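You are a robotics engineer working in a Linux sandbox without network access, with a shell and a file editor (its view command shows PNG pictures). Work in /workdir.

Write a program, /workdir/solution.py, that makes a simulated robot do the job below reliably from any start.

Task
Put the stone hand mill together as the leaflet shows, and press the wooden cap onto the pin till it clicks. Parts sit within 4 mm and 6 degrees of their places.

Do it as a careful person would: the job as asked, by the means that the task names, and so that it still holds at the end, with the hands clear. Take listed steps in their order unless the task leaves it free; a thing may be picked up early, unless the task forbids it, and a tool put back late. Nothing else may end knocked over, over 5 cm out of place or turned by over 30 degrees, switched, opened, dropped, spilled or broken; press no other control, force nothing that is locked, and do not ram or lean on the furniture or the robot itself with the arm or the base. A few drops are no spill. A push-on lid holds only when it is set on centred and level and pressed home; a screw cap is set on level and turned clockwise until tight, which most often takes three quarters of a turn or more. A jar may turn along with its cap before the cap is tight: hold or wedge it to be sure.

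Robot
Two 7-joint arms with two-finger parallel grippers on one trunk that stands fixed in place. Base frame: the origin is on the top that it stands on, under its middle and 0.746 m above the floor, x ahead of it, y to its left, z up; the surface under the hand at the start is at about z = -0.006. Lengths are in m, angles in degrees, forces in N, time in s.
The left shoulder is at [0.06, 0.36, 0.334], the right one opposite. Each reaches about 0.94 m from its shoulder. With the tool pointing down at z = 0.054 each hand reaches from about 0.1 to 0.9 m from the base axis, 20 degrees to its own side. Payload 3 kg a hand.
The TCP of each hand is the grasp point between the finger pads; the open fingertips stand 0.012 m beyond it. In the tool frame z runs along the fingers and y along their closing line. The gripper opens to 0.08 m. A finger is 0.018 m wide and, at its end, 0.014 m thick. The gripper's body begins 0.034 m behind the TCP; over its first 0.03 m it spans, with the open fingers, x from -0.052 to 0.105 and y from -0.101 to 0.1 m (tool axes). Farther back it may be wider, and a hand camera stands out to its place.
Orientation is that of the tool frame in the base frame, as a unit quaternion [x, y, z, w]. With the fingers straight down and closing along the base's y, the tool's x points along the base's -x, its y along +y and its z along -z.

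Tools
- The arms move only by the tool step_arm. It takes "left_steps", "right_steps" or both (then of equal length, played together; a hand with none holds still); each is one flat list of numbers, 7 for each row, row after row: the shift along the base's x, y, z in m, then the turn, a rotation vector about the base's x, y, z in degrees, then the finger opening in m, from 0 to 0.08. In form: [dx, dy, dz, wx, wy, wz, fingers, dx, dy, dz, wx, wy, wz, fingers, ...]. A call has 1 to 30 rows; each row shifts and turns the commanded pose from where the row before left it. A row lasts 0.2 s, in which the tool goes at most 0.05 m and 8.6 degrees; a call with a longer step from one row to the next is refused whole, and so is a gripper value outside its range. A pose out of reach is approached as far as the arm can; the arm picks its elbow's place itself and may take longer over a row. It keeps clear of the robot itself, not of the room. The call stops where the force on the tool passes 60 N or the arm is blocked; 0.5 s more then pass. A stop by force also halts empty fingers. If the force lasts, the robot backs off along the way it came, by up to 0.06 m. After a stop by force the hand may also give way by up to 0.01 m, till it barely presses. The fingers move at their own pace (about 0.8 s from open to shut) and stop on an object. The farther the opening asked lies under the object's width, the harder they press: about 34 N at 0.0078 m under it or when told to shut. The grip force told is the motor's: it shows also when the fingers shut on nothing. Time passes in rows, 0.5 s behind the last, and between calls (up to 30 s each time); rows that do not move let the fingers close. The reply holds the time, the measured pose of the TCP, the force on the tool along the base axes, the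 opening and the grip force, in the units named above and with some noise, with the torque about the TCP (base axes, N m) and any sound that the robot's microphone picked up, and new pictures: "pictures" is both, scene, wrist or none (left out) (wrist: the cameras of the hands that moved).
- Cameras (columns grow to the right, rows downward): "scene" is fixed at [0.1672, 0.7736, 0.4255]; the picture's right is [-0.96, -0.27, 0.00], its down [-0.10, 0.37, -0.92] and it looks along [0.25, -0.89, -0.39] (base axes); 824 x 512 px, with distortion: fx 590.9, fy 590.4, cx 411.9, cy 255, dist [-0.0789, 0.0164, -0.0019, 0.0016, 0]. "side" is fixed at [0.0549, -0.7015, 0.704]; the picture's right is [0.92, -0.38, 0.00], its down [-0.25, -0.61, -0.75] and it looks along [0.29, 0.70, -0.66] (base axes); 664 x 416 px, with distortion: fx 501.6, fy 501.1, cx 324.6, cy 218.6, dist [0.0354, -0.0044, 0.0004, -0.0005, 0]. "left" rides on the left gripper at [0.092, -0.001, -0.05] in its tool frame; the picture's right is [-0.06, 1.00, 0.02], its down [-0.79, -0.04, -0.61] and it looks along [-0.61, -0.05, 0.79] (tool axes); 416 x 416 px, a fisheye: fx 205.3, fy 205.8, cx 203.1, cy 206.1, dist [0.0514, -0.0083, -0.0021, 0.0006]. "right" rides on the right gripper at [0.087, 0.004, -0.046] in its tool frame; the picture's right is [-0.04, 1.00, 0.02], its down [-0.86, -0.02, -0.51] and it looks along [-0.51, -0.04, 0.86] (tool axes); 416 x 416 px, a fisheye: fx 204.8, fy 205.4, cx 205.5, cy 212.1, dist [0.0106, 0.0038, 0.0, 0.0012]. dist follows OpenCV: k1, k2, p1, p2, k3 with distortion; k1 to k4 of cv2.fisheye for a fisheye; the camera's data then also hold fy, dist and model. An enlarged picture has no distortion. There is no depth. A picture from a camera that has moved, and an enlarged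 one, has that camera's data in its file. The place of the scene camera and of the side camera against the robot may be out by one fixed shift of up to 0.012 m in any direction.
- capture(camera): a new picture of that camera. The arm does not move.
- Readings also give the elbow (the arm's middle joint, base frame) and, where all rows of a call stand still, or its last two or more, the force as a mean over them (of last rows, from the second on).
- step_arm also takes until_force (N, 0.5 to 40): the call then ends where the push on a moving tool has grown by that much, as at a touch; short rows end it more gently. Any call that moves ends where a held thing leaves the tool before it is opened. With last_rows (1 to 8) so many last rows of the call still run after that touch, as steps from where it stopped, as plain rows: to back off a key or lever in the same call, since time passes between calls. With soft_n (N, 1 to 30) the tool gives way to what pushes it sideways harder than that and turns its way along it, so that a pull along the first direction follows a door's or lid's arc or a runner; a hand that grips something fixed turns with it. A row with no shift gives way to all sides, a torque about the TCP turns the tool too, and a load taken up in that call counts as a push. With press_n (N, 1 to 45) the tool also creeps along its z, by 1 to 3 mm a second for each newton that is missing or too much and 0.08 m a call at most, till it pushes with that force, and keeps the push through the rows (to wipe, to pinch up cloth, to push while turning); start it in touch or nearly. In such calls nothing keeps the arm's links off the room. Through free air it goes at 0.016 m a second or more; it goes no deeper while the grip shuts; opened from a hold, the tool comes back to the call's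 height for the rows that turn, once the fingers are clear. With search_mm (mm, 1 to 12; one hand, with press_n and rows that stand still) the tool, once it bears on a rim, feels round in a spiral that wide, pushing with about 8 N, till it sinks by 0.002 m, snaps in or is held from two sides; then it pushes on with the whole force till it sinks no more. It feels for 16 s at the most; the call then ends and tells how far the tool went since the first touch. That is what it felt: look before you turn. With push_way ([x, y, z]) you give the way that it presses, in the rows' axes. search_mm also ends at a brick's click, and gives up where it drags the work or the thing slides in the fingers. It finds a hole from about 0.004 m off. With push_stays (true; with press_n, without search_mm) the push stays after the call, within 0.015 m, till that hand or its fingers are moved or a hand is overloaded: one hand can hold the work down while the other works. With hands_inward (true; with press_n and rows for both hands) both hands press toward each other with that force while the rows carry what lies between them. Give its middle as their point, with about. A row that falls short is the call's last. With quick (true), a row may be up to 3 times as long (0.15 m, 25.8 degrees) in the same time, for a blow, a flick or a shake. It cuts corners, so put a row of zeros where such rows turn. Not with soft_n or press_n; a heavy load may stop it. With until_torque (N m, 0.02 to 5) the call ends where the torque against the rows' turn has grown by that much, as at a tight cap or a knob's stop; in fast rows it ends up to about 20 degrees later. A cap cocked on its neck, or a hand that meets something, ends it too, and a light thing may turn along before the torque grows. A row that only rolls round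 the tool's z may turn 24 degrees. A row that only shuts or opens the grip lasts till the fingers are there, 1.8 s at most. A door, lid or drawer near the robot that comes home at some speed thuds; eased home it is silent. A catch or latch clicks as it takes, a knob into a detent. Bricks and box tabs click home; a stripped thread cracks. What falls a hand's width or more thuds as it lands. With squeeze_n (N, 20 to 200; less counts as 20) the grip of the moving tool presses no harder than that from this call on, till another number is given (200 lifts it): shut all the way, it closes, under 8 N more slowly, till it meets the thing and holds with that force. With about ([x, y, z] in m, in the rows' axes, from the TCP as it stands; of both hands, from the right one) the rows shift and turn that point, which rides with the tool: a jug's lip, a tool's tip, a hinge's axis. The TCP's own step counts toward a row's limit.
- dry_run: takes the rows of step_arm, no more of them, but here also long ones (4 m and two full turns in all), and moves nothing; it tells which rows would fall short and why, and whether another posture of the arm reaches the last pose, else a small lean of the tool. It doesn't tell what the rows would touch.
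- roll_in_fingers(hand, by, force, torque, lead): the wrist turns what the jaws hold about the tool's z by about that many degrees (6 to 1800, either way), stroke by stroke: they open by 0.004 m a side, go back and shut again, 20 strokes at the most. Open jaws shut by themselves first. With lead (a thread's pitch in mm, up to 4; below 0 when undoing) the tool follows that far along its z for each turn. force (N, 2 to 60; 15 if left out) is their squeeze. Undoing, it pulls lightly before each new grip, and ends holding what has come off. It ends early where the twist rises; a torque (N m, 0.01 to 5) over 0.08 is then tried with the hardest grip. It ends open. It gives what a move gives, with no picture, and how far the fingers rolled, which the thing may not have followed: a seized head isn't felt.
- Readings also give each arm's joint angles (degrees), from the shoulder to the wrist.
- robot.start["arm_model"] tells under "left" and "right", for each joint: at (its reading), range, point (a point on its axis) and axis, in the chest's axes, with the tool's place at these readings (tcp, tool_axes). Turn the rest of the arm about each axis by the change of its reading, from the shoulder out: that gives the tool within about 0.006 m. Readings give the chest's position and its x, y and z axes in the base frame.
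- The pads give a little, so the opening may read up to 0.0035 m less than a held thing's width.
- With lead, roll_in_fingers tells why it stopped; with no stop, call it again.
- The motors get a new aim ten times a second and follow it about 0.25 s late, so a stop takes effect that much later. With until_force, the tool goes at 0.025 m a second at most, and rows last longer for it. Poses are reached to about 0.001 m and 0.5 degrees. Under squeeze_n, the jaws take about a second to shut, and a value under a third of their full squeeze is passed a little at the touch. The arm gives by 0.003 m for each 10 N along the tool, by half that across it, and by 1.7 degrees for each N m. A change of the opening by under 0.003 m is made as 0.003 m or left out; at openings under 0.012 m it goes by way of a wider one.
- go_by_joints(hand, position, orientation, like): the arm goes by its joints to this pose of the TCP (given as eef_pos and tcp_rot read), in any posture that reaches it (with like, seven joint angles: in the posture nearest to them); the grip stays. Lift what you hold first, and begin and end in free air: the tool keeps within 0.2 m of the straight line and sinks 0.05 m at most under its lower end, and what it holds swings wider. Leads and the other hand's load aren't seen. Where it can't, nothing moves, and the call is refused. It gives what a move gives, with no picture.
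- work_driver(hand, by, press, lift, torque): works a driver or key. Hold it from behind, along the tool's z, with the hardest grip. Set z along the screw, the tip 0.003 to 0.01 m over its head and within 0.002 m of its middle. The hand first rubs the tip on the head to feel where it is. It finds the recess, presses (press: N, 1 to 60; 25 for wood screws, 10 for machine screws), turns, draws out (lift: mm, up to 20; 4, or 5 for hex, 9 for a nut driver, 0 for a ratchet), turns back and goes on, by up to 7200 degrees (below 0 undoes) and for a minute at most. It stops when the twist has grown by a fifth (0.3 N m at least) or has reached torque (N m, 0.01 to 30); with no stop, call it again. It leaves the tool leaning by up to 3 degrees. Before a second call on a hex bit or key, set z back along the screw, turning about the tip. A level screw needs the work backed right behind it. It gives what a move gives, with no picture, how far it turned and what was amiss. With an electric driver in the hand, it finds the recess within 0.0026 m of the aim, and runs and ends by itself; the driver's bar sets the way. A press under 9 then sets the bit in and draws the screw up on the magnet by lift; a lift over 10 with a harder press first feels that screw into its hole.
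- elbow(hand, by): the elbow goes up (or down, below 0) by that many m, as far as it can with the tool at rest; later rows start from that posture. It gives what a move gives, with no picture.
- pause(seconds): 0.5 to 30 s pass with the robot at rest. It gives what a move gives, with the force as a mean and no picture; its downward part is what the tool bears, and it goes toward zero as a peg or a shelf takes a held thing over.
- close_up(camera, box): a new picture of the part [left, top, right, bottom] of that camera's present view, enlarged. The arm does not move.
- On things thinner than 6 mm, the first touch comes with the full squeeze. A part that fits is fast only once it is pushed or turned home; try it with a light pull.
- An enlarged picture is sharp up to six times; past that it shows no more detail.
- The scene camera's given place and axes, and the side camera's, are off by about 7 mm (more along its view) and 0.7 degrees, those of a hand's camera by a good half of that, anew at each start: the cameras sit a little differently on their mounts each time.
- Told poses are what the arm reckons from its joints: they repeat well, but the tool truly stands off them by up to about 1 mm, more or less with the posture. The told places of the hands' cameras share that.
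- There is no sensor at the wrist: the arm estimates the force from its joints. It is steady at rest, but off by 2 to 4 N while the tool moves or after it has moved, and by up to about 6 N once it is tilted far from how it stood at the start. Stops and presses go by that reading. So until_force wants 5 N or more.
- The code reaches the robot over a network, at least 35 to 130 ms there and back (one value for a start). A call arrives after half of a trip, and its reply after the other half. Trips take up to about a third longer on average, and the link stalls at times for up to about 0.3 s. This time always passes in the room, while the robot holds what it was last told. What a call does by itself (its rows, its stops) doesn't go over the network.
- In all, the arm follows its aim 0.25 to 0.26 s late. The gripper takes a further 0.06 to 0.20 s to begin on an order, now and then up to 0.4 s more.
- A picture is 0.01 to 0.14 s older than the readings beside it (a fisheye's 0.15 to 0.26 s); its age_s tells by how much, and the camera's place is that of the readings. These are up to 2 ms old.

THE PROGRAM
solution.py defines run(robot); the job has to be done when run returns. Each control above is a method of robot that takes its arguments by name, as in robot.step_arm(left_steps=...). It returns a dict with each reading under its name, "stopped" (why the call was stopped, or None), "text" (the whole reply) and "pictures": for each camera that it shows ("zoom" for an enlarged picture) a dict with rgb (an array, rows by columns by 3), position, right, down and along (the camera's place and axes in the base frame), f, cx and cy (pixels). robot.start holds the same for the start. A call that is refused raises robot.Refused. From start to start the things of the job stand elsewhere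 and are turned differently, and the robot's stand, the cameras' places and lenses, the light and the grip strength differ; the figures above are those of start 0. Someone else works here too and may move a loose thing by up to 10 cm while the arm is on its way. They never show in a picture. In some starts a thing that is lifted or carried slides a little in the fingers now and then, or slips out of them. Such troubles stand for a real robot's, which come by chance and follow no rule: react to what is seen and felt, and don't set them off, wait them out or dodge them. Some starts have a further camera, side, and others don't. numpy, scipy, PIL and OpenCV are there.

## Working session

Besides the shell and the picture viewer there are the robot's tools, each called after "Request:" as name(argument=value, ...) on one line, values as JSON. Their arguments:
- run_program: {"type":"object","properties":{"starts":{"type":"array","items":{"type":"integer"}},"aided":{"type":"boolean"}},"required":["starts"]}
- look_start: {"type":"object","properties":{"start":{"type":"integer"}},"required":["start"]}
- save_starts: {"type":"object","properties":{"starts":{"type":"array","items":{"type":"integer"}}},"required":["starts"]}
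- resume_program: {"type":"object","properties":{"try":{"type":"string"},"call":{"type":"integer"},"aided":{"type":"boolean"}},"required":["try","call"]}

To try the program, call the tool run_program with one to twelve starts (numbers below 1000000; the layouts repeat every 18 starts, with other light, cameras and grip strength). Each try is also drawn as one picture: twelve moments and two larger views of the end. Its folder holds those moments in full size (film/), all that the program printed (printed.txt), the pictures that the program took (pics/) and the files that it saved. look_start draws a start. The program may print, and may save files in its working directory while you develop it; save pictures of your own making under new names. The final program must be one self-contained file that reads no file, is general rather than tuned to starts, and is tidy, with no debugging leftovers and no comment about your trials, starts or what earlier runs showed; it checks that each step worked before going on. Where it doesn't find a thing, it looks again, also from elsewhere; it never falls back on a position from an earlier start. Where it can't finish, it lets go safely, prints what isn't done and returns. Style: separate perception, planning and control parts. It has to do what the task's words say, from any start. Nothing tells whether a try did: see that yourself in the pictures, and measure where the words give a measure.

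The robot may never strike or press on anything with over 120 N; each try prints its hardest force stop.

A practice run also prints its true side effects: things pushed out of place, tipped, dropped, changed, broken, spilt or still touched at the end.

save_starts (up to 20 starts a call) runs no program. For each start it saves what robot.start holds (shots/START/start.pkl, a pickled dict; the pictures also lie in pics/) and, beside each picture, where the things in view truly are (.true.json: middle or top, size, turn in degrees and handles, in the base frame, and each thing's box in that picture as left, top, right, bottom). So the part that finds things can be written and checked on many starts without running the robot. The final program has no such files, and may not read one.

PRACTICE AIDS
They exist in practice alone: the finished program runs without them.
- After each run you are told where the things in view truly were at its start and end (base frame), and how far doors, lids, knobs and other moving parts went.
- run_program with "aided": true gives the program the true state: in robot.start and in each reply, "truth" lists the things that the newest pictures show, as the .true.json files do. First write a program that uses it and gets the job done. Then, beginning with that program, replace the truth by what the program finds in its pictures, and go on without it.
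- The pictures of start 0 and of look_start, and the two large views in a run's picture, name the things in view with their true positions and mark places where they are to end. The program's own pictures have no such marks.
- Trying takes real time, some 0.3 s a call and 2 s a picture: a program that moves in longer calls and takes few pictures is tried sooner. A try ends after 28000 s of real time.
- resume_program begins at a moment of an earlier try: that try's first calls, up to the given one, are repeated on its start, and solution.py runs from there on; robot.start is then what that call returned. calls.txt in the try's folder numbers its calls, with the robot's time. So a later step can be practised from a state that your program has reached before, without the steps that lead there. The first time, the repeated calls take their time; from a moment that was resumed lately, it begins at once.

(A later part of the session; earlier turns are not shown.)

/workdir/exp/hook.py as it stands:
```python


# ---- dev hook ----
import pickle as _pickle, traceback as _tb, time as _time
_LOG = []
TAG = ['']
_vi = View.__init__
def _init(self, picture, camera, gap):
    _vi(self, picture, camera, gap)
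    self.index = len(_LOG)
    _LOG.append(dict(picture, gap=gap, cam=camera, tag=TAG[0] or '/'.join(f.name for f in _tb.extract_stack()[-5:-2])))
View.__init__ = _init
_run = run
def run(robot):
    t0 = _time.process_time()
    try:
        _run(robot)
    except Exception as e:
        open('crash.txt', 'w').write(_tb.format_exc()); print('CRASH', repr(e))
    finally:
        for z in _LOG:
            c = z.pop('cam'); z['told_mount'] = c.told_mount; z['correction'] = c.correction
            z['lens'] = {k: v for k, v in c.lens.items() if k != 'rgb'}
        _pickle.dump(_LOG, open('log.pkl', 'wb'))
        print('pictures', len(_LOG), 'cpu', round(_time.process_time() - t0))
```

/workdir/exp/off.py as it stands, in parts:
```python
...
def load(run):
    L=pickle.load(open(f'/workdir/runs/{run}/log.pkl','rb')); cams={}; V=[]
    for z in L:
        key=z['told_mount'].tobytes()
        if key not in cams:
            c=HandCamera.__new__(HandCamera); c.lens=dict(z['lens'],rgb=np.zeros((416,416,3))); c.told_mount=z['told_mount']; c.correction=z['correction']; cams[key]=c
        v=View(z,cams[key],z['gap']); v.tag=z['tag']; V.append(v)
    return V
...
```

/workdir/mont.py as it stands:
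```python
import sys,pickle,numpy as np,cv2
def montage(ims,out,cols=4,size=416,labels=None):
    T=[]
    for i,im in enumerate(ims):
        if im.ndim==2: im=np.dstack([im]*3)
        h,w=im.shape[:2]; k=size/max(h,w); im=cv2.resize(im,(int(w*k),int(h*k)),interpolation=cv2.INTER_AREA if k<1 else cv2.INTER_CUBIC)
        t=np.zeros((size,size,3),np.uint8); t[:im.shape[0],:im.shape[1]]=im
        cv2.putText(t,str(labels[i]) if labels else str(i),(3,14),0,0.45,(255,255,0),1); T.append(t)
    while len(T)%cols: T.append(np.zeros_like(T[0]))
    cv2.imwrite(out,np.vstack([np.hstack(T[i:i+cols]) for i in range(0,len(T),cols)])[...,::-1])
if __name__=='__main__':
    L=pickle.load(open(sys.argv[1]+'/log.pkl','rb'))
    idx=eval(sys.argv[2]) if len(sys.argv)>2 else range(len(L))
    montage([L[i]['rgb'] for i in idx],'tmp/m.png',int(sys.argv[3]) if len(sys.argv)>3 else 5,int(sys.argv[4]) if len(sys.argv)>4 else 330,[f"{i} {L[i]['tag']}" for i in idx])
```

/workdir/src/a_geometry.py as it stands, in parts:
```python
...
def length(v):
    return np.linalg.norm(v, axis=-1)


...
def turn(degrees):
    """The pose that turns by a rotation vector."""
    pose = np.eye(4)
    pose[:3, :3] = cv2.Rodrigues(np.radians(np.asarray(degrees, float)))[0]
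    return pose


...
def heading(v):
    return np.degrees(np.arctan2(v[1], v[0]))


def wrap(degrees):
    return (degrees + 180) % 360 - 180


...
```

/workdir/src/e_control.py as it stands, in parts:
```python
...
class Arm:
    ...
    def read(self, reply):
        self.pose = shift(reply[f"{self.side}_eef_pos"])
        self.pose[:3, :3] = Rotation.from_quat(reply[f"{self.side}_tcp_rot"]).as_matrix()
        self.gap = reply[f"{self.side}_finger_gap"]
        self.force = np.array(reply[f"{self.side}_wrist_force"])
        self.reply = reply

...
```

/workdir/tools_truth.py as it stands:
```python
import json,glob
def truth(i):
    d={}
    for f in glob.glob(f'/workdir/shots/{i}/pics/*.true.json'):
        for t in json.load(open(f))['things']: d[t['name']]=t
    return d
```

```bash
cd /workdir && T=runs/017_start23/trace.txt; grep 'bridge' $T | grep -v '^\S* \S* \S* > search' | head -8 | cut -c1-200; grep -n -B4 -A1 'was stopped\|slipped' $T | cut -c1-220; grep 'workable' $T | head -12 | cut -c1-170
```

```text
[202s c166 p41]   candidates bridge([ 411.  -350.     6.2] y88 t0.0 q0.54) bridge([108.  262.   13.7] y180 t10.0 q0.46) bridge([ 399.  -347.    24.4] y-80 t10.0 q0.44) bridge([261.  355.    6.2] y152 
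[229s c180 p45]   identify bridge([ 409.8 -349.5    8.3] y91 t90.6 q0.78) 3.8s
[408s c314 p83] > advance bridge
[408s c316 p83]   workable Plan(right cost 1.1 grip 0.3 lean 1 -> bridge([ 460.  -342.     7.4] y-9 t90.6 q0.78)) 0.2s
[408s c316 p83] > pick right bridge([ 409.8 -349.5    8.3] y91 t90.6 q0.78)
[426s c324 p86]   track bridge([ 409.9 -349.5    8.3] y91 t90.6 q0.89) 0.1s
[435s c328 p87]   track bridge([ 409.7 -349.6    8.3] y91 t90.6 q0.80) 0.1s
[439s c333 p88]   find_held bridge([ 409.8 -348.7   37.6] y91 t90.2 q0.94) 0.1s
385-[1814s c1302 p351]   find_board rack([ 286.3 -246.3    2.1] y-86 t0.0 q0.50) 3.8s
386-[1814s c1302 p351] > search bridge
387-[1814s c1302 p351]   candidates bridge([ 471.  -461.     6.2] y144 t0.0 q0.47) bridge([360.  -32.   51.4] y0 t90.0 q0.45) bridge([366.  -14.   24.4] y80 t10.0 q0.43) bridge([ 444.  -440.    40.8] y60 t90.0 q0.43) 9.9
388-[1842s c1310 p352]     l  ask [  70.4 -732.3 -395.8] err [ 73.8 498.  248.9] z 436.9 F [-1.1 -0.5  0.5] gap 79.9 stopped in row 12 (left hand): the force on the tool passed its limit at 78 N (the readings are from af
389:[1842s c1310 p352] !! the left arm was stopped on its way
390-[1842s c1310 p352] > locate bridge
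--
463-[2227s c1575 p418]     r  ask [ 0.3 -0.   0.1] err [-0.4 -0.3 -0.1] z 42.9 F [0.6 0.1 0.7] gap 31.2 
464-[2231s c1576 p418]     r {'until_force': 8} ask [  0.1   0.1 -26.3] err [-0.3  0.1  1.3] z 18.0 F [ 0.9 -0.5  0.2] gap 31.2 
465-[2231s c1578 p419]   track bridge([ 480.9 -442.2    7.7] y167 t89.3 q0.84) 0.1s
466-[2234s c1579 p419]     r  ask [0. 0. 0.] err [-0.2  0.1  1. ] z 18.1 F [ 0.9 -0.6  0.1] gap 18.7 
467:[2234s c1580 p419] !! the bridge slipped out of the fingers
468-[2235s c1580 p419]     r  ask [ 0.  0. 30.] err [-0.2 -0.   0.4] z 47.9 F [ 1.2 -0.8 -0.2] gap 0.0 stopped in row 4 (right hand): the held thing left the tool
[283s c219 p57]   workable Plan(right cost 0.0 grip 0.0 lean 0 -> pin([276.3  -0.2  68.7] y30 t0.0 q0.82)) 0.2s
[342s c268 p71]   workable Plan(right cost 0.3 grip 0.0 lean 0 -> stone([276.7   0.   68.4] y59 t0.0 q0.75)) 0.1s
[408s c314 p83]   workable None 1.3s
[408s c314 p83]   workable None 3.9s
[408s c316 p83]   workable Plan(right cost 1.1 grip 0.3 lean 1 -> bridge([ 460.  -342.     7.4] y-9 t90.6 q0.78)) 0.2s
[471s c356 p92]   workable None 1.5s
[471s c358 p92]   workable Plan(right cost 13.6 grip 1.0 lean 44 -> bridge([ 480.  -342.    40.8] y-31 t90.0 q0.75)) 4.8s
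[539s c402 p103]   workable None 3.3s
[539s c402 p103]   workable None 12.5s
[539s c404 p103]   workable Plan(right cost 1.4 grip 1.0 lean 0 -> bridge([ 480.  -342.    40.8] y-84 t90.2 q0.87)) 0.4s
[615s c455 p118]   workable None 3.0s
[615s c455 p118]   workable None 8.9s
```

```bash
cd /workdir && cat > exp/lay.py <<'EOF'
exec(open('exp/off.py').read())
ims=[]
for n in range(18):
    T=truth(n); S=pickle.load(open(f'shots/{n}/start.pkl','rb')); out=[]
    im=np.full((560,560,3),255,np.uint8)
    px=lambda p:(int(200-p[1]*620),int(500-p[0]*620))
    for c,r in (((0.06,-0.36),0.075),((0.06,-0.36),0.29),((0,0),0.05)): cv2.circle(im,px(c),int(r*620),(150,150,150),1)
    for k,v in T.items():
        c=np.array(v['centre']); R=turn(v['yaw']*Z)[:2,:2]; s=np.array(v['size'][:2])/2
        col={'bridge':(200,0,0),'handle':(0,150,0),'cap':(0,0,0),'pin':(0,0,255)}.get(k.split()[-1],(120,120,120))
        if k.split()[-1] in('base','millstone','cap','pin'): cv2.circle(im,px(c),int(s[0]*620),col,2)
        else: cv2.polylines(im,[np.array([px(c[:2]+R@(s*q)) for q in ((1,1),(1,-1),(-1,-1),(-1,1))])],True,col,2)
        if k.split()[-1] in ('bridge','handle','cap','pin'):
            d=c[:2]-[0.06,-0.36]; out.append(f"{k.split()[-1][:3]} r{length(d)*1e3:.0f}"+(f" a{abs(wrap(2*(v['yaw']-heading(d)))/2):.0f} t{v['tilt']}/{truth(n+18).get(k,{}).get('tilt')}" if 'bridge' in k or v['tilt']>20 else ''))
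    L=T['hand mill leaflet']['centre']
    print(n,' | '.join(out),'leaf',L[:2],'base y',T['stone mill base']['centre'][1],'hands',np.round(S['left_eef_pos'],2),np.round(S['right_eef_pos'],2)); ims.append(im)
montage(ims,'tmp/m.png',6,280)
EOF
python3 exp/lay.py
```

```text
0 pin r316 | bri r347 a64 t0/0 | han r207 | cap r379 leaf [0.569, -0.028] base y -0.005 hands [0.53 0.15 0.31] [ 0.47 -0.31  0.33]
1 pin r391 | bri r398 a13 t8/8 | han r215 | cap r169 leaf [0.584, 0.128] base y 0.097 hands [0.52 0.34 0.35] [ 0.54 -0.1   0.29]
2 pin r350 | bri r286 a59 t0/0 | han r239 | cap r221 leaf [0.558, 0.044] base y 0.055 hands [0.47 0.25 0.29] [ 0.63 -0.19  0.27]
3 pin r337 | bri r178 a52 t11/11 | han r369 | cap r342 leaf [0.544, 0.009] base y 0.014 hands [0.58 0.31 0.27] [ 0.57 -0.15  0.33]
4 pin r326 | bri r296 a67 t8/8 | han r185 | cap r329 leaf [0.515, 0.085] base y 0.12 hands [0.52 0.37 0.31] [ 0.49 -0.    0.34]
5 pin r318 | bri r347 a86 t90/90 | han r384 | cap r285 leaf [0.53, 0.037] base y 0.0 hands [0.5  0.18 0.35] [ 0.64 -0.22  0.3 ]
6 pin r335 | bri r191 a77 t31/90 | han r395 | cap r184 leaf [0.611, 0.006] base y -0.027 hands [0.63 0.18 0.34] [ 0.59 -0.22  0.31]
7 pin r318 | bri r387 a56 t90/90 | han r185 | cap r277 leaf [0.551, -0.003] base y 0.066 hands [0.57 0.31 0.33] [ 0.61 -0.15  0.28]
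8 pin r368 | bri r272 a2 t0/0 | han r244 | cap r175 leaf [0.616, 0.004] base y -0.033 hands [0.55 0.21 0.27] [ 0.48 -0.3   0.3 ]
9 pin r351 | bri r192 a15 t0/0 | han r366 | cap r303 leaf [0.6, -0.007] base y -0.003 hands [0.55 0.22 0.3 ] [ 0.55 -0.17  0.31]
10 pin r318 | bri r276 a10 t0/0 | han r155 a40 t86/86 | cap r329 leaf [0.603, -0.1] base y -0.088 hands [0.65 0.15 0.35] [ 0.47 -0.31  0.36]
11 pin r375 | bri r363 a84 t15/15 | han r299 | cap r155 leaf [0.604, -0.012] base y 0.01 hands [0.54 0.26 0.35] [ 0.55 -0.23  0.31]
12 pin r397 | bri r454 a66 t0/0 | han r206 a25 t86/86 | cap r383 leaf [0.584, 0.145] base y 0.05 hands [0.55 0.32 0.3 ] [ 0.48 -0.19  0.25]
13 pin r296 | bri r368 a35 t31/18 | han r301 | cap r140 leaf [0.573, 0.026] base y 0.031 hands [0.52 0.19 0.26] [ 0.54 -0.26  0.3 ]
14 pin r301 | bri r183 a19 t8/8 | han r406 | cap r318 leaf [0.564, 0.022] base y 0.018 hands [0.53 0.36 0.24] [ 0.61 -0.21  0.31]
15 pin r342 | bri r258 a57 t0/0 | han r192 | cap r332 leaf [0.585, -0.014] base y 0.037 hands [0.61 0.29 0.31] [ 0.55 -0.25  0.29]
16 pin r389 | bri r245 a82 t11/11 | han r280 | cap r446 leaf [0.586, 0.076] base y 0.065 hands [0.57 0.34 0.3 ] [ 0.51 -0.12  0.35]
17 pin r264 | bri r219 a28 t0/0 | han r318 | cap r285 leaf [0.558, -0.29] base y -0.225 hands [ 0.59 -0.11  0.27] [ 0.4  -0.53  0.32]
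```

View /workdir/tmp/m.png

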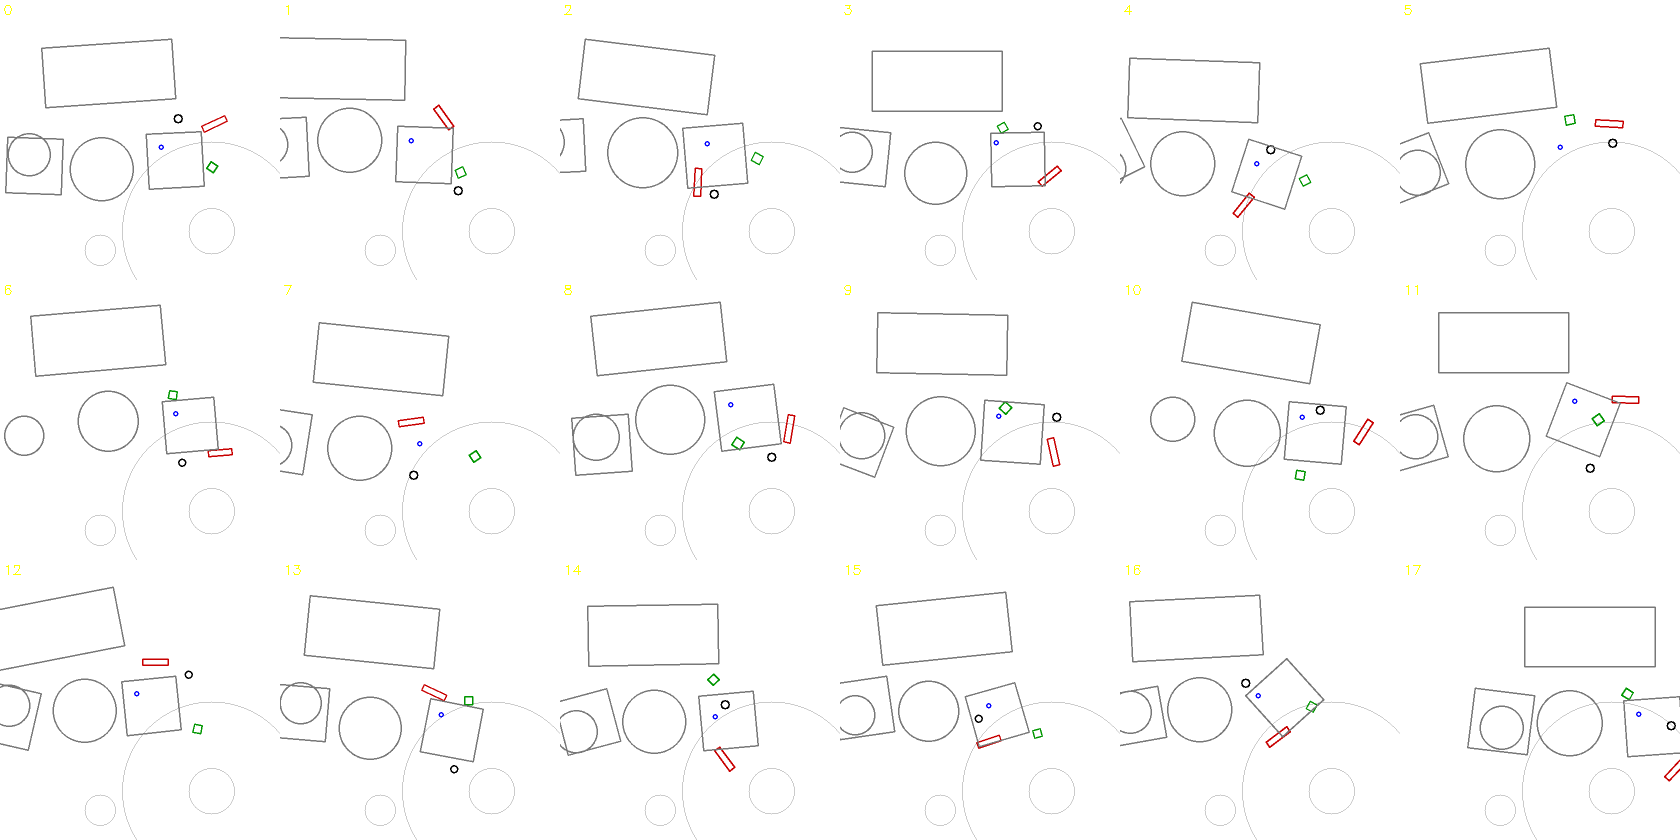

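```bash
cd /workdir && ls && wc -l src/*.py && cat build.sh && cat ed.py && cat src/a_*.py
```

```text
build.sh
ed.py
exp
mont.py
pics
runs
shots
solution.py
src
start0
tmp
tools_truth.py
  401 src/a_geometry.py
  315 src/b_perception.py
   98 src/c_finding.py
  348 src/d_planning.py
  324 src/e_control.py
  279 src/f_task.py
 1765 total
#!/bin/bash
# build.sh            -> final solution.py
# build.sh dev [x.py] -> with logging hook (and an experiment's run())
cd /workdir
python3 - "$@" <<'PY'
import sys,glob
parts=[open(f).read().strip('\n') for f in sorted(glob.glob('src/*.py'))]
s='\n\n\n'.join(parts)+'\n'
if len(sys.argv)>1:
    for f in sys.argv[2:]: s+=open(f).read()
    s+=open('exp/hook.py').read()
open('solution.py','w').write(s)
compile(s,'solution.py','exec')
print(s.count('\n'),'lines')
PY
"""tiny edit helpers for dev"""
import re,glob
def _f(k): return glob.glob(f'/workdir/src/{k}_*.py')[0] if len(k)==1 else k
def sub(k,a,b,n=1):
    f=_f(k); s=open(f).read(); assert s.count(a)>=1 and (n==0 or s.count(a)==n),(s.count(a),a); open(f,'w').write(s.replace(a,b))
def redef(k,name,new):
    """replace a def/class (with its decorators) by new text; '' deletes"""
    f=_f(k); L=open(f).read().split('\n')
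    hits=[i for i,l in enumerate(L) if re.match(rf'\s*(def|class) {name}\b',l)]; assert len(hits)==1,(name,hits)
    i=hits[0]; ind=len(L[i])-len(L[i].lstrip()); j=i+1
    while j<len(L) and (not L[j].strip() or len(L[j])-len(L[j].lstrip())>ind): j+=1
    if new:
        while not L[j-1].strip(): j-=1
    while L[i-1].strip().startswith('@'): i-=1
    L[i:j]=new.strip('\n').split('\n') if new else []
    open(f,'w').write('\n'.join(L))
"""Assemble the stone hand mill: pin, upper stone, bridge, cap (pressed till it clicks), handle.

Geometry:   poses, and the shapes of the parts and of the hand.
Perception: finds those shapes in the hand cameras' pictures and calibrates the cameras.
Planning:   chooses viewpoints, grips and routes that keep clear of everything.
Control:    drives the arms and carries out the steps, checking each one.

Poses are 4 x 4 matrices in the base frame, in metres. Shapes are written in millimetres
for a mill of nominal size; the size of the mill at hand is measured on its base.
"""
import heapq
import itertools
import re
from dataclasses import dataclass, replace
from functools import cached_property, lru_cache

import cv2
import numpy as np
from scipy.optimize import least_squares
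from scipy.spatial.transform import Rotation

# ======================================================================================
# Geometry
# ======================================================================================

MM = 0.001
X, Y, Z = np.eye(3)


def unit(v):
    return v / np.maximum(np.linalg.norm(v, axis=-1, keepdims=True), 1e-12)


def length(v):
    return np.linalg.norm(v, axis=-1)


def shift(v):
    pose = np.eye(4)
    pose[:3, 3] = v
    return pose


def turn(degrees):
    """The pose that turns by a rotation vector."""
    pose = np.eye(4)
    pose[:3, :3] = cv2.Rodrigues(np.radians(np.asarray(degrees, float)))[0]
    return pose


def turn_about(point, degrees):
    return shift(point) @ turn(degrees) @ shift(-point)


def inverse(pose):
    return np.linalg.inv(pose)


def origin(pose):
    return pose[:3, 3]


def axis(pose):
    return pose[:3, 2]


def apply(pose, points):
    return points @ pose[:3, :3].T + pose[:3, 3]


def to_local(pose, points):
    return (points - pose[:3, 3]) @ pose[:3, :3]


def turn_between(start, end):
    return Rotation.from_matrix(end[:3, :3] @ start[:3, :3].T).as_rotvec(degrees=True)


def blend(start, end, part):
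    """The pose that lies this part of the way from start to end."""
    turned = turn_about(origin(start), part * turn_between(start, end)) @ start
    return shift(part * (origin(end) - origin(start))) @ turned


def angle_between(a, b):
    return np.degrees(np.arccos(np.clip(unit(a) @ unit(b), -1, 1)))


def swing(a, b):
    """The shortest rotation vector that takes direction a to direction b."""
    normal = np.cross(a, b)
    if length(normal) < 1e-9:
        normal = np.cross(a, Y if abs(a[1]) < 0.9 else X)
    return unit(normal) * angle_between(a, b)


def heading(v):
    return np.degrees(np.arctan2(v[1], v[0]))


def wrap(degrees):
    return (degrees + 180) % 360 - 180


FINGERS_DOWN = turn(180 * Y)


def lattice(xs, ys, zs):
    return np.array(list(itertools.product(xs, ys, zs)), float)


def span_of(half, step):
    return np.linspace(-half, half, 2 * round(half / step) + 1)


def box_distance(points, low, high):
    outside = np.maximum(low - points, points - high)
    return length(np.maximum(outside, 0)) + np.minimum(outside.max(-1), 0)


def box_surface(low, high, spacing):
    points = lattice(*(np.linspace(a, b, int(np.ceil((b - a) / spacing)) + 1) for a, b in zip(low, high)))
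    return points[box_distance(points, low, high) > -1e-9]


def straight_edge(start, end, normal_a, normal_b, spacing):
    """Edge samples: each is a point, a tangent and the normals of the two faces."""
    start, end = np.array(start, float), np.array(end, float)
    count = max(2, round(length(end - start) / spacing))
    return np.array([[start + (end - start) * (i + 0.5) / count, unit(end - start), normal_a, normal_b]
                     for i in range(count)])


def round_edge(centre, radius, normal_a, normal_b, spacing):
    """Edge samples on a level circle; the normals are given as (outward, upward)."""
    count = max(16, round(2 * np.pi * radius / spacing))
    angles = np.arange(count) * 2 * np.pi / count
    out = np.outer(np.cos(angles), X) + np.outer(np.sin(angles), Y)
    return np.stack([centre + radius * out, np.cross(Z, out),
                     normal_a[0] * out + normal_a[1] * Z, normal_b[0] * out + normal_b[1] * Z], 1)


class Shape:
    """A solid that stands on its origin, with z up. Sharp edges show even inside its outline."""

    def __init__(self, radius, height):
        self.radius, self.height = radius, height
        self.edges, self.sharp = np.zeros((0, 4, 3)), np.zeros(0, bool)

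    def add_edge(self, samples, sharp=True):
        self.edges = np.concatenate([self.edges, samples])
        self.sharp = np.concatenate([self.sharp, np.full(len(samples), sharp)])

    def outline(self, eye):
        """Points and tangents of the lines that face the eye."""
        facing = np.einsum("nij,nj->ni", self.edges[:, 2:], eye - self.edges[:, 0]) > 0
        shown = (facing[:, 0] != facing[:, 1]) | (self.sharp & facing[:, 0])
        return self.edges[shown, 0], self.edges[shown, 1]

    @cached_property
    def core(self):
        """Points spread through the solid."""
        across = np.linspace(-self.radius, self.radius, 17)
        points = lattice(across, across, np.linspace(0.05, 0.95, 8) * self.height)
        return points[self.distance(points) < 0]


class Block(Shape):
    def __init__(self, size, spacing, bore=0.0):
        super().__init__(np.hypot(size[0], size[1]) / 2, size[2])
        self.low = np.array([-size[0] / 2, -size[1] / 2, 0])
        self.high = self.low + size
        self.surface = box_surface(self.low, self.high, 2 * spacing)
        for i, a, b in itertools.product(range(3), (-1, 1), (-1, 1)):
            along, first, second = np.roll(np.eye(3), -i, 0)
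            middle = (self.low + self.high + (a * first + b * second) * size) / 2
            half = along * size / 2
            self.add_edge(straight_edge(middle - half, middle + half, a * first, b * second, spacing), False)
        if bore:
            self.add_edge(round_edge(0 * Z, bore, (0, -1), (0, -1), spacing / 2))
            self.add_edge(round_edge(size[2] * Z, bore, (0, 1), (0, 1), spacing / 2))

    def distance(self, points):
        return box_distance(points, self.low, self.high)


class Turned(Shape):
    """A solid of revolution. Its profile of (radius, height) corners runs up the outer side."""

    def __init__(self, profile, spacing, sharp=()):
        self.corners = np.array(profile, float)
        super().__init__(*self.corners.max(0))
        self.sides = np.roll(self.corners, -1, 0) - self.corners
        normals = unit(self.sides)[:, ::-1] * [1, -1]
        flanks = []
        for i, (corner, side) in enumerate(zip(self.corners, self.sides)):
            if corner[0] > 0:
                ring_spacing = min(spacing, max(corner[0] / 8, 1.0))
                self.add_edge(round_edge(corner[1] * Z, corner[0], normals[i - 1], normals[i], ring_spacing),
                              i in sharp)
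            if side[1] > 0:
                count = max(1, round(length(side) / spacing))
                flanks += [[*(corner + side * (k + 0.5) / count), *normals[i]] for k in range(count)]
        self.flanks = np.array(flanks)
        rings = [*self.corners[self.corners[:, 0] > 0], *self.flanks[::3, :2]]
        self.surface = np.concatenate([round_edge(z * Z, r, (0, 1), (0, 1), 5.0)[:, 0] for r, z in rings])

    def outline(self, eye):
        points, tangents = ([part] for part in super().outline(eye))
        r, z, outward, upward = self.flanks.T
        cosine = (r * outward - upward * (eye[2] - z)) / (outward * max(np.hypot(*eye[:2]), 1e-6))
        grazed = np.abs(cosine) < 1
        r, z, outward, upward = self.flanks[grazed].T
        for sign in (-1, 1):
            angle = np.arctan2(eye[1], eye[0]) + sign * np.arccos(cosine[grazed])
            c, s = np.cos(angle), np.sin(angle)
            points.append(np.array([r * c, r * s, z]).T)
            tangents.append(np.array([-upward * c, -upward * s, outward]).T)
        return np.concatenate(points), np.concatenate(tangents)

    def distance(self, points):
        r = np.hypot(points[..., 0], points[..., 1])[..., None] - self.corners[:, 0]
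        z = points[..., 2:] - self.corners[:, 1]
        dr, dz = self.sides.T
        along = np.clip((r * dr + z * dz) / (dr * dr + dz * dz), 0, 1)
        on_axis = (self.corners[:, 0] == 0) & (dr == 0)
        gap = np.hypot(r - along * dr, z - along * dz)[..., ~on_axis].min(-1)
        crossed = ((z < 0) != (z < dz)) & ((r * dz < z * dr) == (dz > 0)) & ~on_axis
        return np.where(crossed.sum(-1) % 2, -gap, gap)


STONE_RADIUS, STONE_HEIGHT, EYE_RADIUS = 69.9, 30.0, 22.8
SLOT_HALF_LENGTH, SLOT_HALF_WIDTH, SLOT_DEPTH = 42.9, 10.9, 10.0
HANDLE_OFFSET, HANDLE_HOLE_RADIUS, TENON_LENGTH = 50.0, 8.5, 24.3
TRAY_FLOOR, BORE_FLOOR, BED_HEIGHT, BOSS_HEIGHT = 12.0, 34.0, 52.0, 58.0
PIN_SHOULDER, PIN_LENGTH = 56.6, 65.6
BRIDGE_SIZE = (82.3, 19.7, 17.7)
BOARD_SIZE = (180.0, 180.0, 10.0)


class Runner(Turned):
    """The upper stone: its slot runs along x and its handle hole lies on +y."""

    def __init__(self):
        r, h, eye = STONE_RADIUS, STONE_HEIGHT, EYE_RADIUS
        super().__init__([(eye, 0), (r - 0.8, 0), (r, 2), (r, h - 4.4), (r - 4.4, h), (eye + 2, h), (eye, h - 2.4)],
                         4.0, sharp=(3, 4, 6))
        self.slot_low = np.array([-SLOT_HALF_LENGTH, -SLOT_HALF_WIDTH, h - SLOT_DEPTH])
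        self.slot_high = np.array([SLOT_HALF_LENGTH, SLOT_HALF_WIDTH, 2 * h])
        kept = box_distance(self.edges[:, 0], self.slot_low, self.slot_high) > 0
        self.edges, self.sharp = self.edges[kept], self.sharp[kept]
        for a, b in itertools.product((-1, 1), repeat=2):
            corner = (a * SLOT_HALF_LENGTH, b * SLOT_HALF_WIDTH, h)
            self.add_edge(straight_edge((a * eye, corner[1], h), corner, Z, Z, 1.2))
            self.add_edge(straight_edge((corner[0], 0, h), corner, Z, Z, 1.2))
        self.add_edge(round_edge(HANDLE_OFFSET * Y + h * Z, HANDLE_HOLE_RADIUS, (0, 1), (0, 1), 0.9))

    def distance(self, points):
        slot = box_distance(points, self.slot_low, self.slot_high)
        hole = np.hypot(points[..., 0], points[..., 1] - HANDLE_OFFSET) - HANDLE_HOLE_RADIUS
        return np.maximum(super().distance(points), -np.minimum(slot, hole))


class Rack(Block):
    """The board that carries two sockets."""

    def __init__(self):
        super().__init__(BOARD_SIZE, 6.0)
        self.socket = Turned([(8.4, 0), (15, 0), (15, 14), (8.4, 14)], 3.0)
        self.places = np.array([[-45, 45, BOARD_SIZE[2]], [45, 45, BOARD_SIZE[2]]])
        for place, (radius, height) in itertools.product(self.places, self.socket.corners[2:]):
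            self.add_edge(round_edge(place + height * Z, radius, (0, 1), (0, 1), 3.0))

    def distance(self, points):
        sockets = [self.socket.distance(points - place) for place in self.places]
        return np.min([super().distance(points), *sockets], 0)


class Easel(Shape):
    """The leaflet on its stand: its foot runs along y and it leans back toward +x."""

    def __init__(self, width=420.0, slope=300.0, lean=np.radians(30), depth=193.0):
        super().__init__(np.hypot(width / 2, depth), slope * np.cos(lean) + 5)
        top, half = slope * np.array([np.sin(lean), 0, np.cos(lean)]), width / 2 * Y
        self.normal = np.array([-np.cos(lean), 0, np.sin(lean)])
        self.low, self.high = -half, half + depth * X + self.height * Z
        self.surface = np.array([-half, half, top - half, top + half])
        for start, end in ((-half, half), (top - half, top + half), (-half, top - half), (half, top + half)):
            self.add_edge(straight_edge(start + 3 * Z, end + 3 * Z, self.normal, -self.normal, 8.0))

    def distance(self, points):
        return np.maximum(box_distance(points, self.low, self.high), points @ self.normal)


SHAPES = {
    "base": Turned([(0, 0), (94.4, 0), (105, 28), (99, 28), (94, TRAY_FLOOR), (STONE_RADIUS, TRAY_FLOOR),
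                    (STONE_RADIUS, BED_HEIGHT - 2), (STONE_RADIUS - 2, BED_HEIGHT), (22.2, BED_HEIGHT),
                    (18, BOSS_HEIGHT), (8.4, BOSS_HEIGHT), (7.5, BOSS_HEIGHT - 1), (7.5, BORE_FLOOR),
                    (0, BORE_FLOOR)], 5.0, sharp=(2, 3, 5, 7, 9, 10, 11)),
    "stone": Runner(),
    "pin": Turned([(0, 0), (6, 0), (7, 1), (7, 28), (5, 30), (5, PIN_SHOULDER - 0.5), (4, PIN_SHOULDER),
                   (4, PIN_LENGTH - 1.3), (2.8, PIN_LENGTH), (0, PIN_LENGTH)], 1.2, sharp=(3, 4, 5, 7)),
    "bridge": Block(BRIDGE_SIZE, 2.0, bore=5.9),
    "cap": Turned([(0, 0), (12.5, 0), (13, 2), (13, 14), (11, 19), (6.2, 22), (0, 22)], 1.0),
    "handle": Turned([(0, 0), (7.9, 0), (7.9, TENON_LENGTH), (10.6, TENON_LENGTH), (11.9, 38), (13.4, 70),
                      (12, 86), (9.5, 89.4), (4.7, 92), (0, 92)], 1.5),
    "board": Block(BOARD_SIZE, 6.0),
    "rack": Rack(),
    "leaflet": Easel(),
}


@dataclass(frozen=True, eq=False)
class Thing:
    """A shape at a pose; score tells how well the pictures bear it out, from 0 to 1."""
    kind: str
    pose: np.ndarray
    scale: float = 1.0
    score: float = 0.0

    @property
    def shape(self):
        return SHAPES[self.kind]

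    @property
    def mm(self):
        return self.scale * MM

    @property
    def middle(self):
        return self.on_axis(self.shape.height / 2)

    @property
    def extent(self):
        return np.hypot(self.shape.radius, self.shape.height / 2) * self.mm

    @property
    def tilt(self):
        return angle_between(axis(self.pose), Z)

    def on_axis(self, height):
        return apply(self.pose, height * self.mm * Z)

    def at(self, pose):
        return replace(self, pose=pose)

    def moved(self, motion):
        return self.at(motion @ self.pose)

    def surface(self):
        return apply(self.pose, self.shape.surface * self.mm)

    def distance(self, points):
        return self.shape.distance(to_local(self.pose, points) / self.mm) * self.mm

    def outline(self, eye):
        points, tangents = self.shape.outline(to_local(self.pose, eye) / self.mm)
        return apply(self.pose, points * self.mm), tangents @ self.pose[:3, :3].T

    def overlap(self, others):
        """The share of the thing that lies inside the others."""
        core = apply(self.pose, self.shape.core * self.mm)
        return sum(np.mean(other.distance(core) < -MM) for other in others)

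    def set_down(self, spot):
        """The thing in the same attitude, resting with its middle over spot."""
        foot = np.array([*self.middle[:2], self.surface()[:, 2].min()])
        return self.moved(shift(spot - foot))


FINGERTIP, WIDE_OPEN = 12 * MM, 80 * MM


def finger_boxes(gap):
    """The fingers in the tool frame, as boxes (frame, low corner, high corner)."""
    boxes = []
    for side in (0, 180):
        pad = turn(side * Z) @ shift(gap / 2 * Y)
        shank = pad @ shift(np.array([0, 12, -5]) * MM) @ turn(30 * X)
        boxes += [(pad, (-9, 0, -5.5), (9, 15, 12)), (shank, (-10, -4, -22), (10, 4, 0)),
                  (pad, (-10.5, 12, -36), (10.5, 27, -23))]
    return [(frame, np.array(low) * MM, np.array(high) * MM) for frame, low, high in boxes]


PALM_BOX = (np.eye(4), np.array([-23, -103, -112]) * MM, np.array([23, 103, -34]) * MM)


@lru_cache(maxsize=None)
def finger_points(gap):
    return np.concatenate([apply(frame, box_surface(low, high, 4.5 * MM))
                           for frame, low, high in finger_boxes(gap)])


def body_points(camera):
    """Points on the palm, the camera with its bracket and the wrist, in the tool frame."""
    boxes = [(PALM_BOX[1] / MM, PALM_BOX[2] / MM, 11), ((-53, -19, -88), (-28, 19, -48), 11),
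             (camera / MM - (14, 16, 30), camera / MM + (24, 16, 6), 10), ((23, -7, -100), (85, 7, -68), 14),
             ((-48, -100, -165), (48, 100, -112), 25), ((-60, -60, -290), (60, 60, -165), 25)]
    return np.concatenate([box_surface(np.array(low), np.array(high), step) for low, high, step in boxes]) * MM
```

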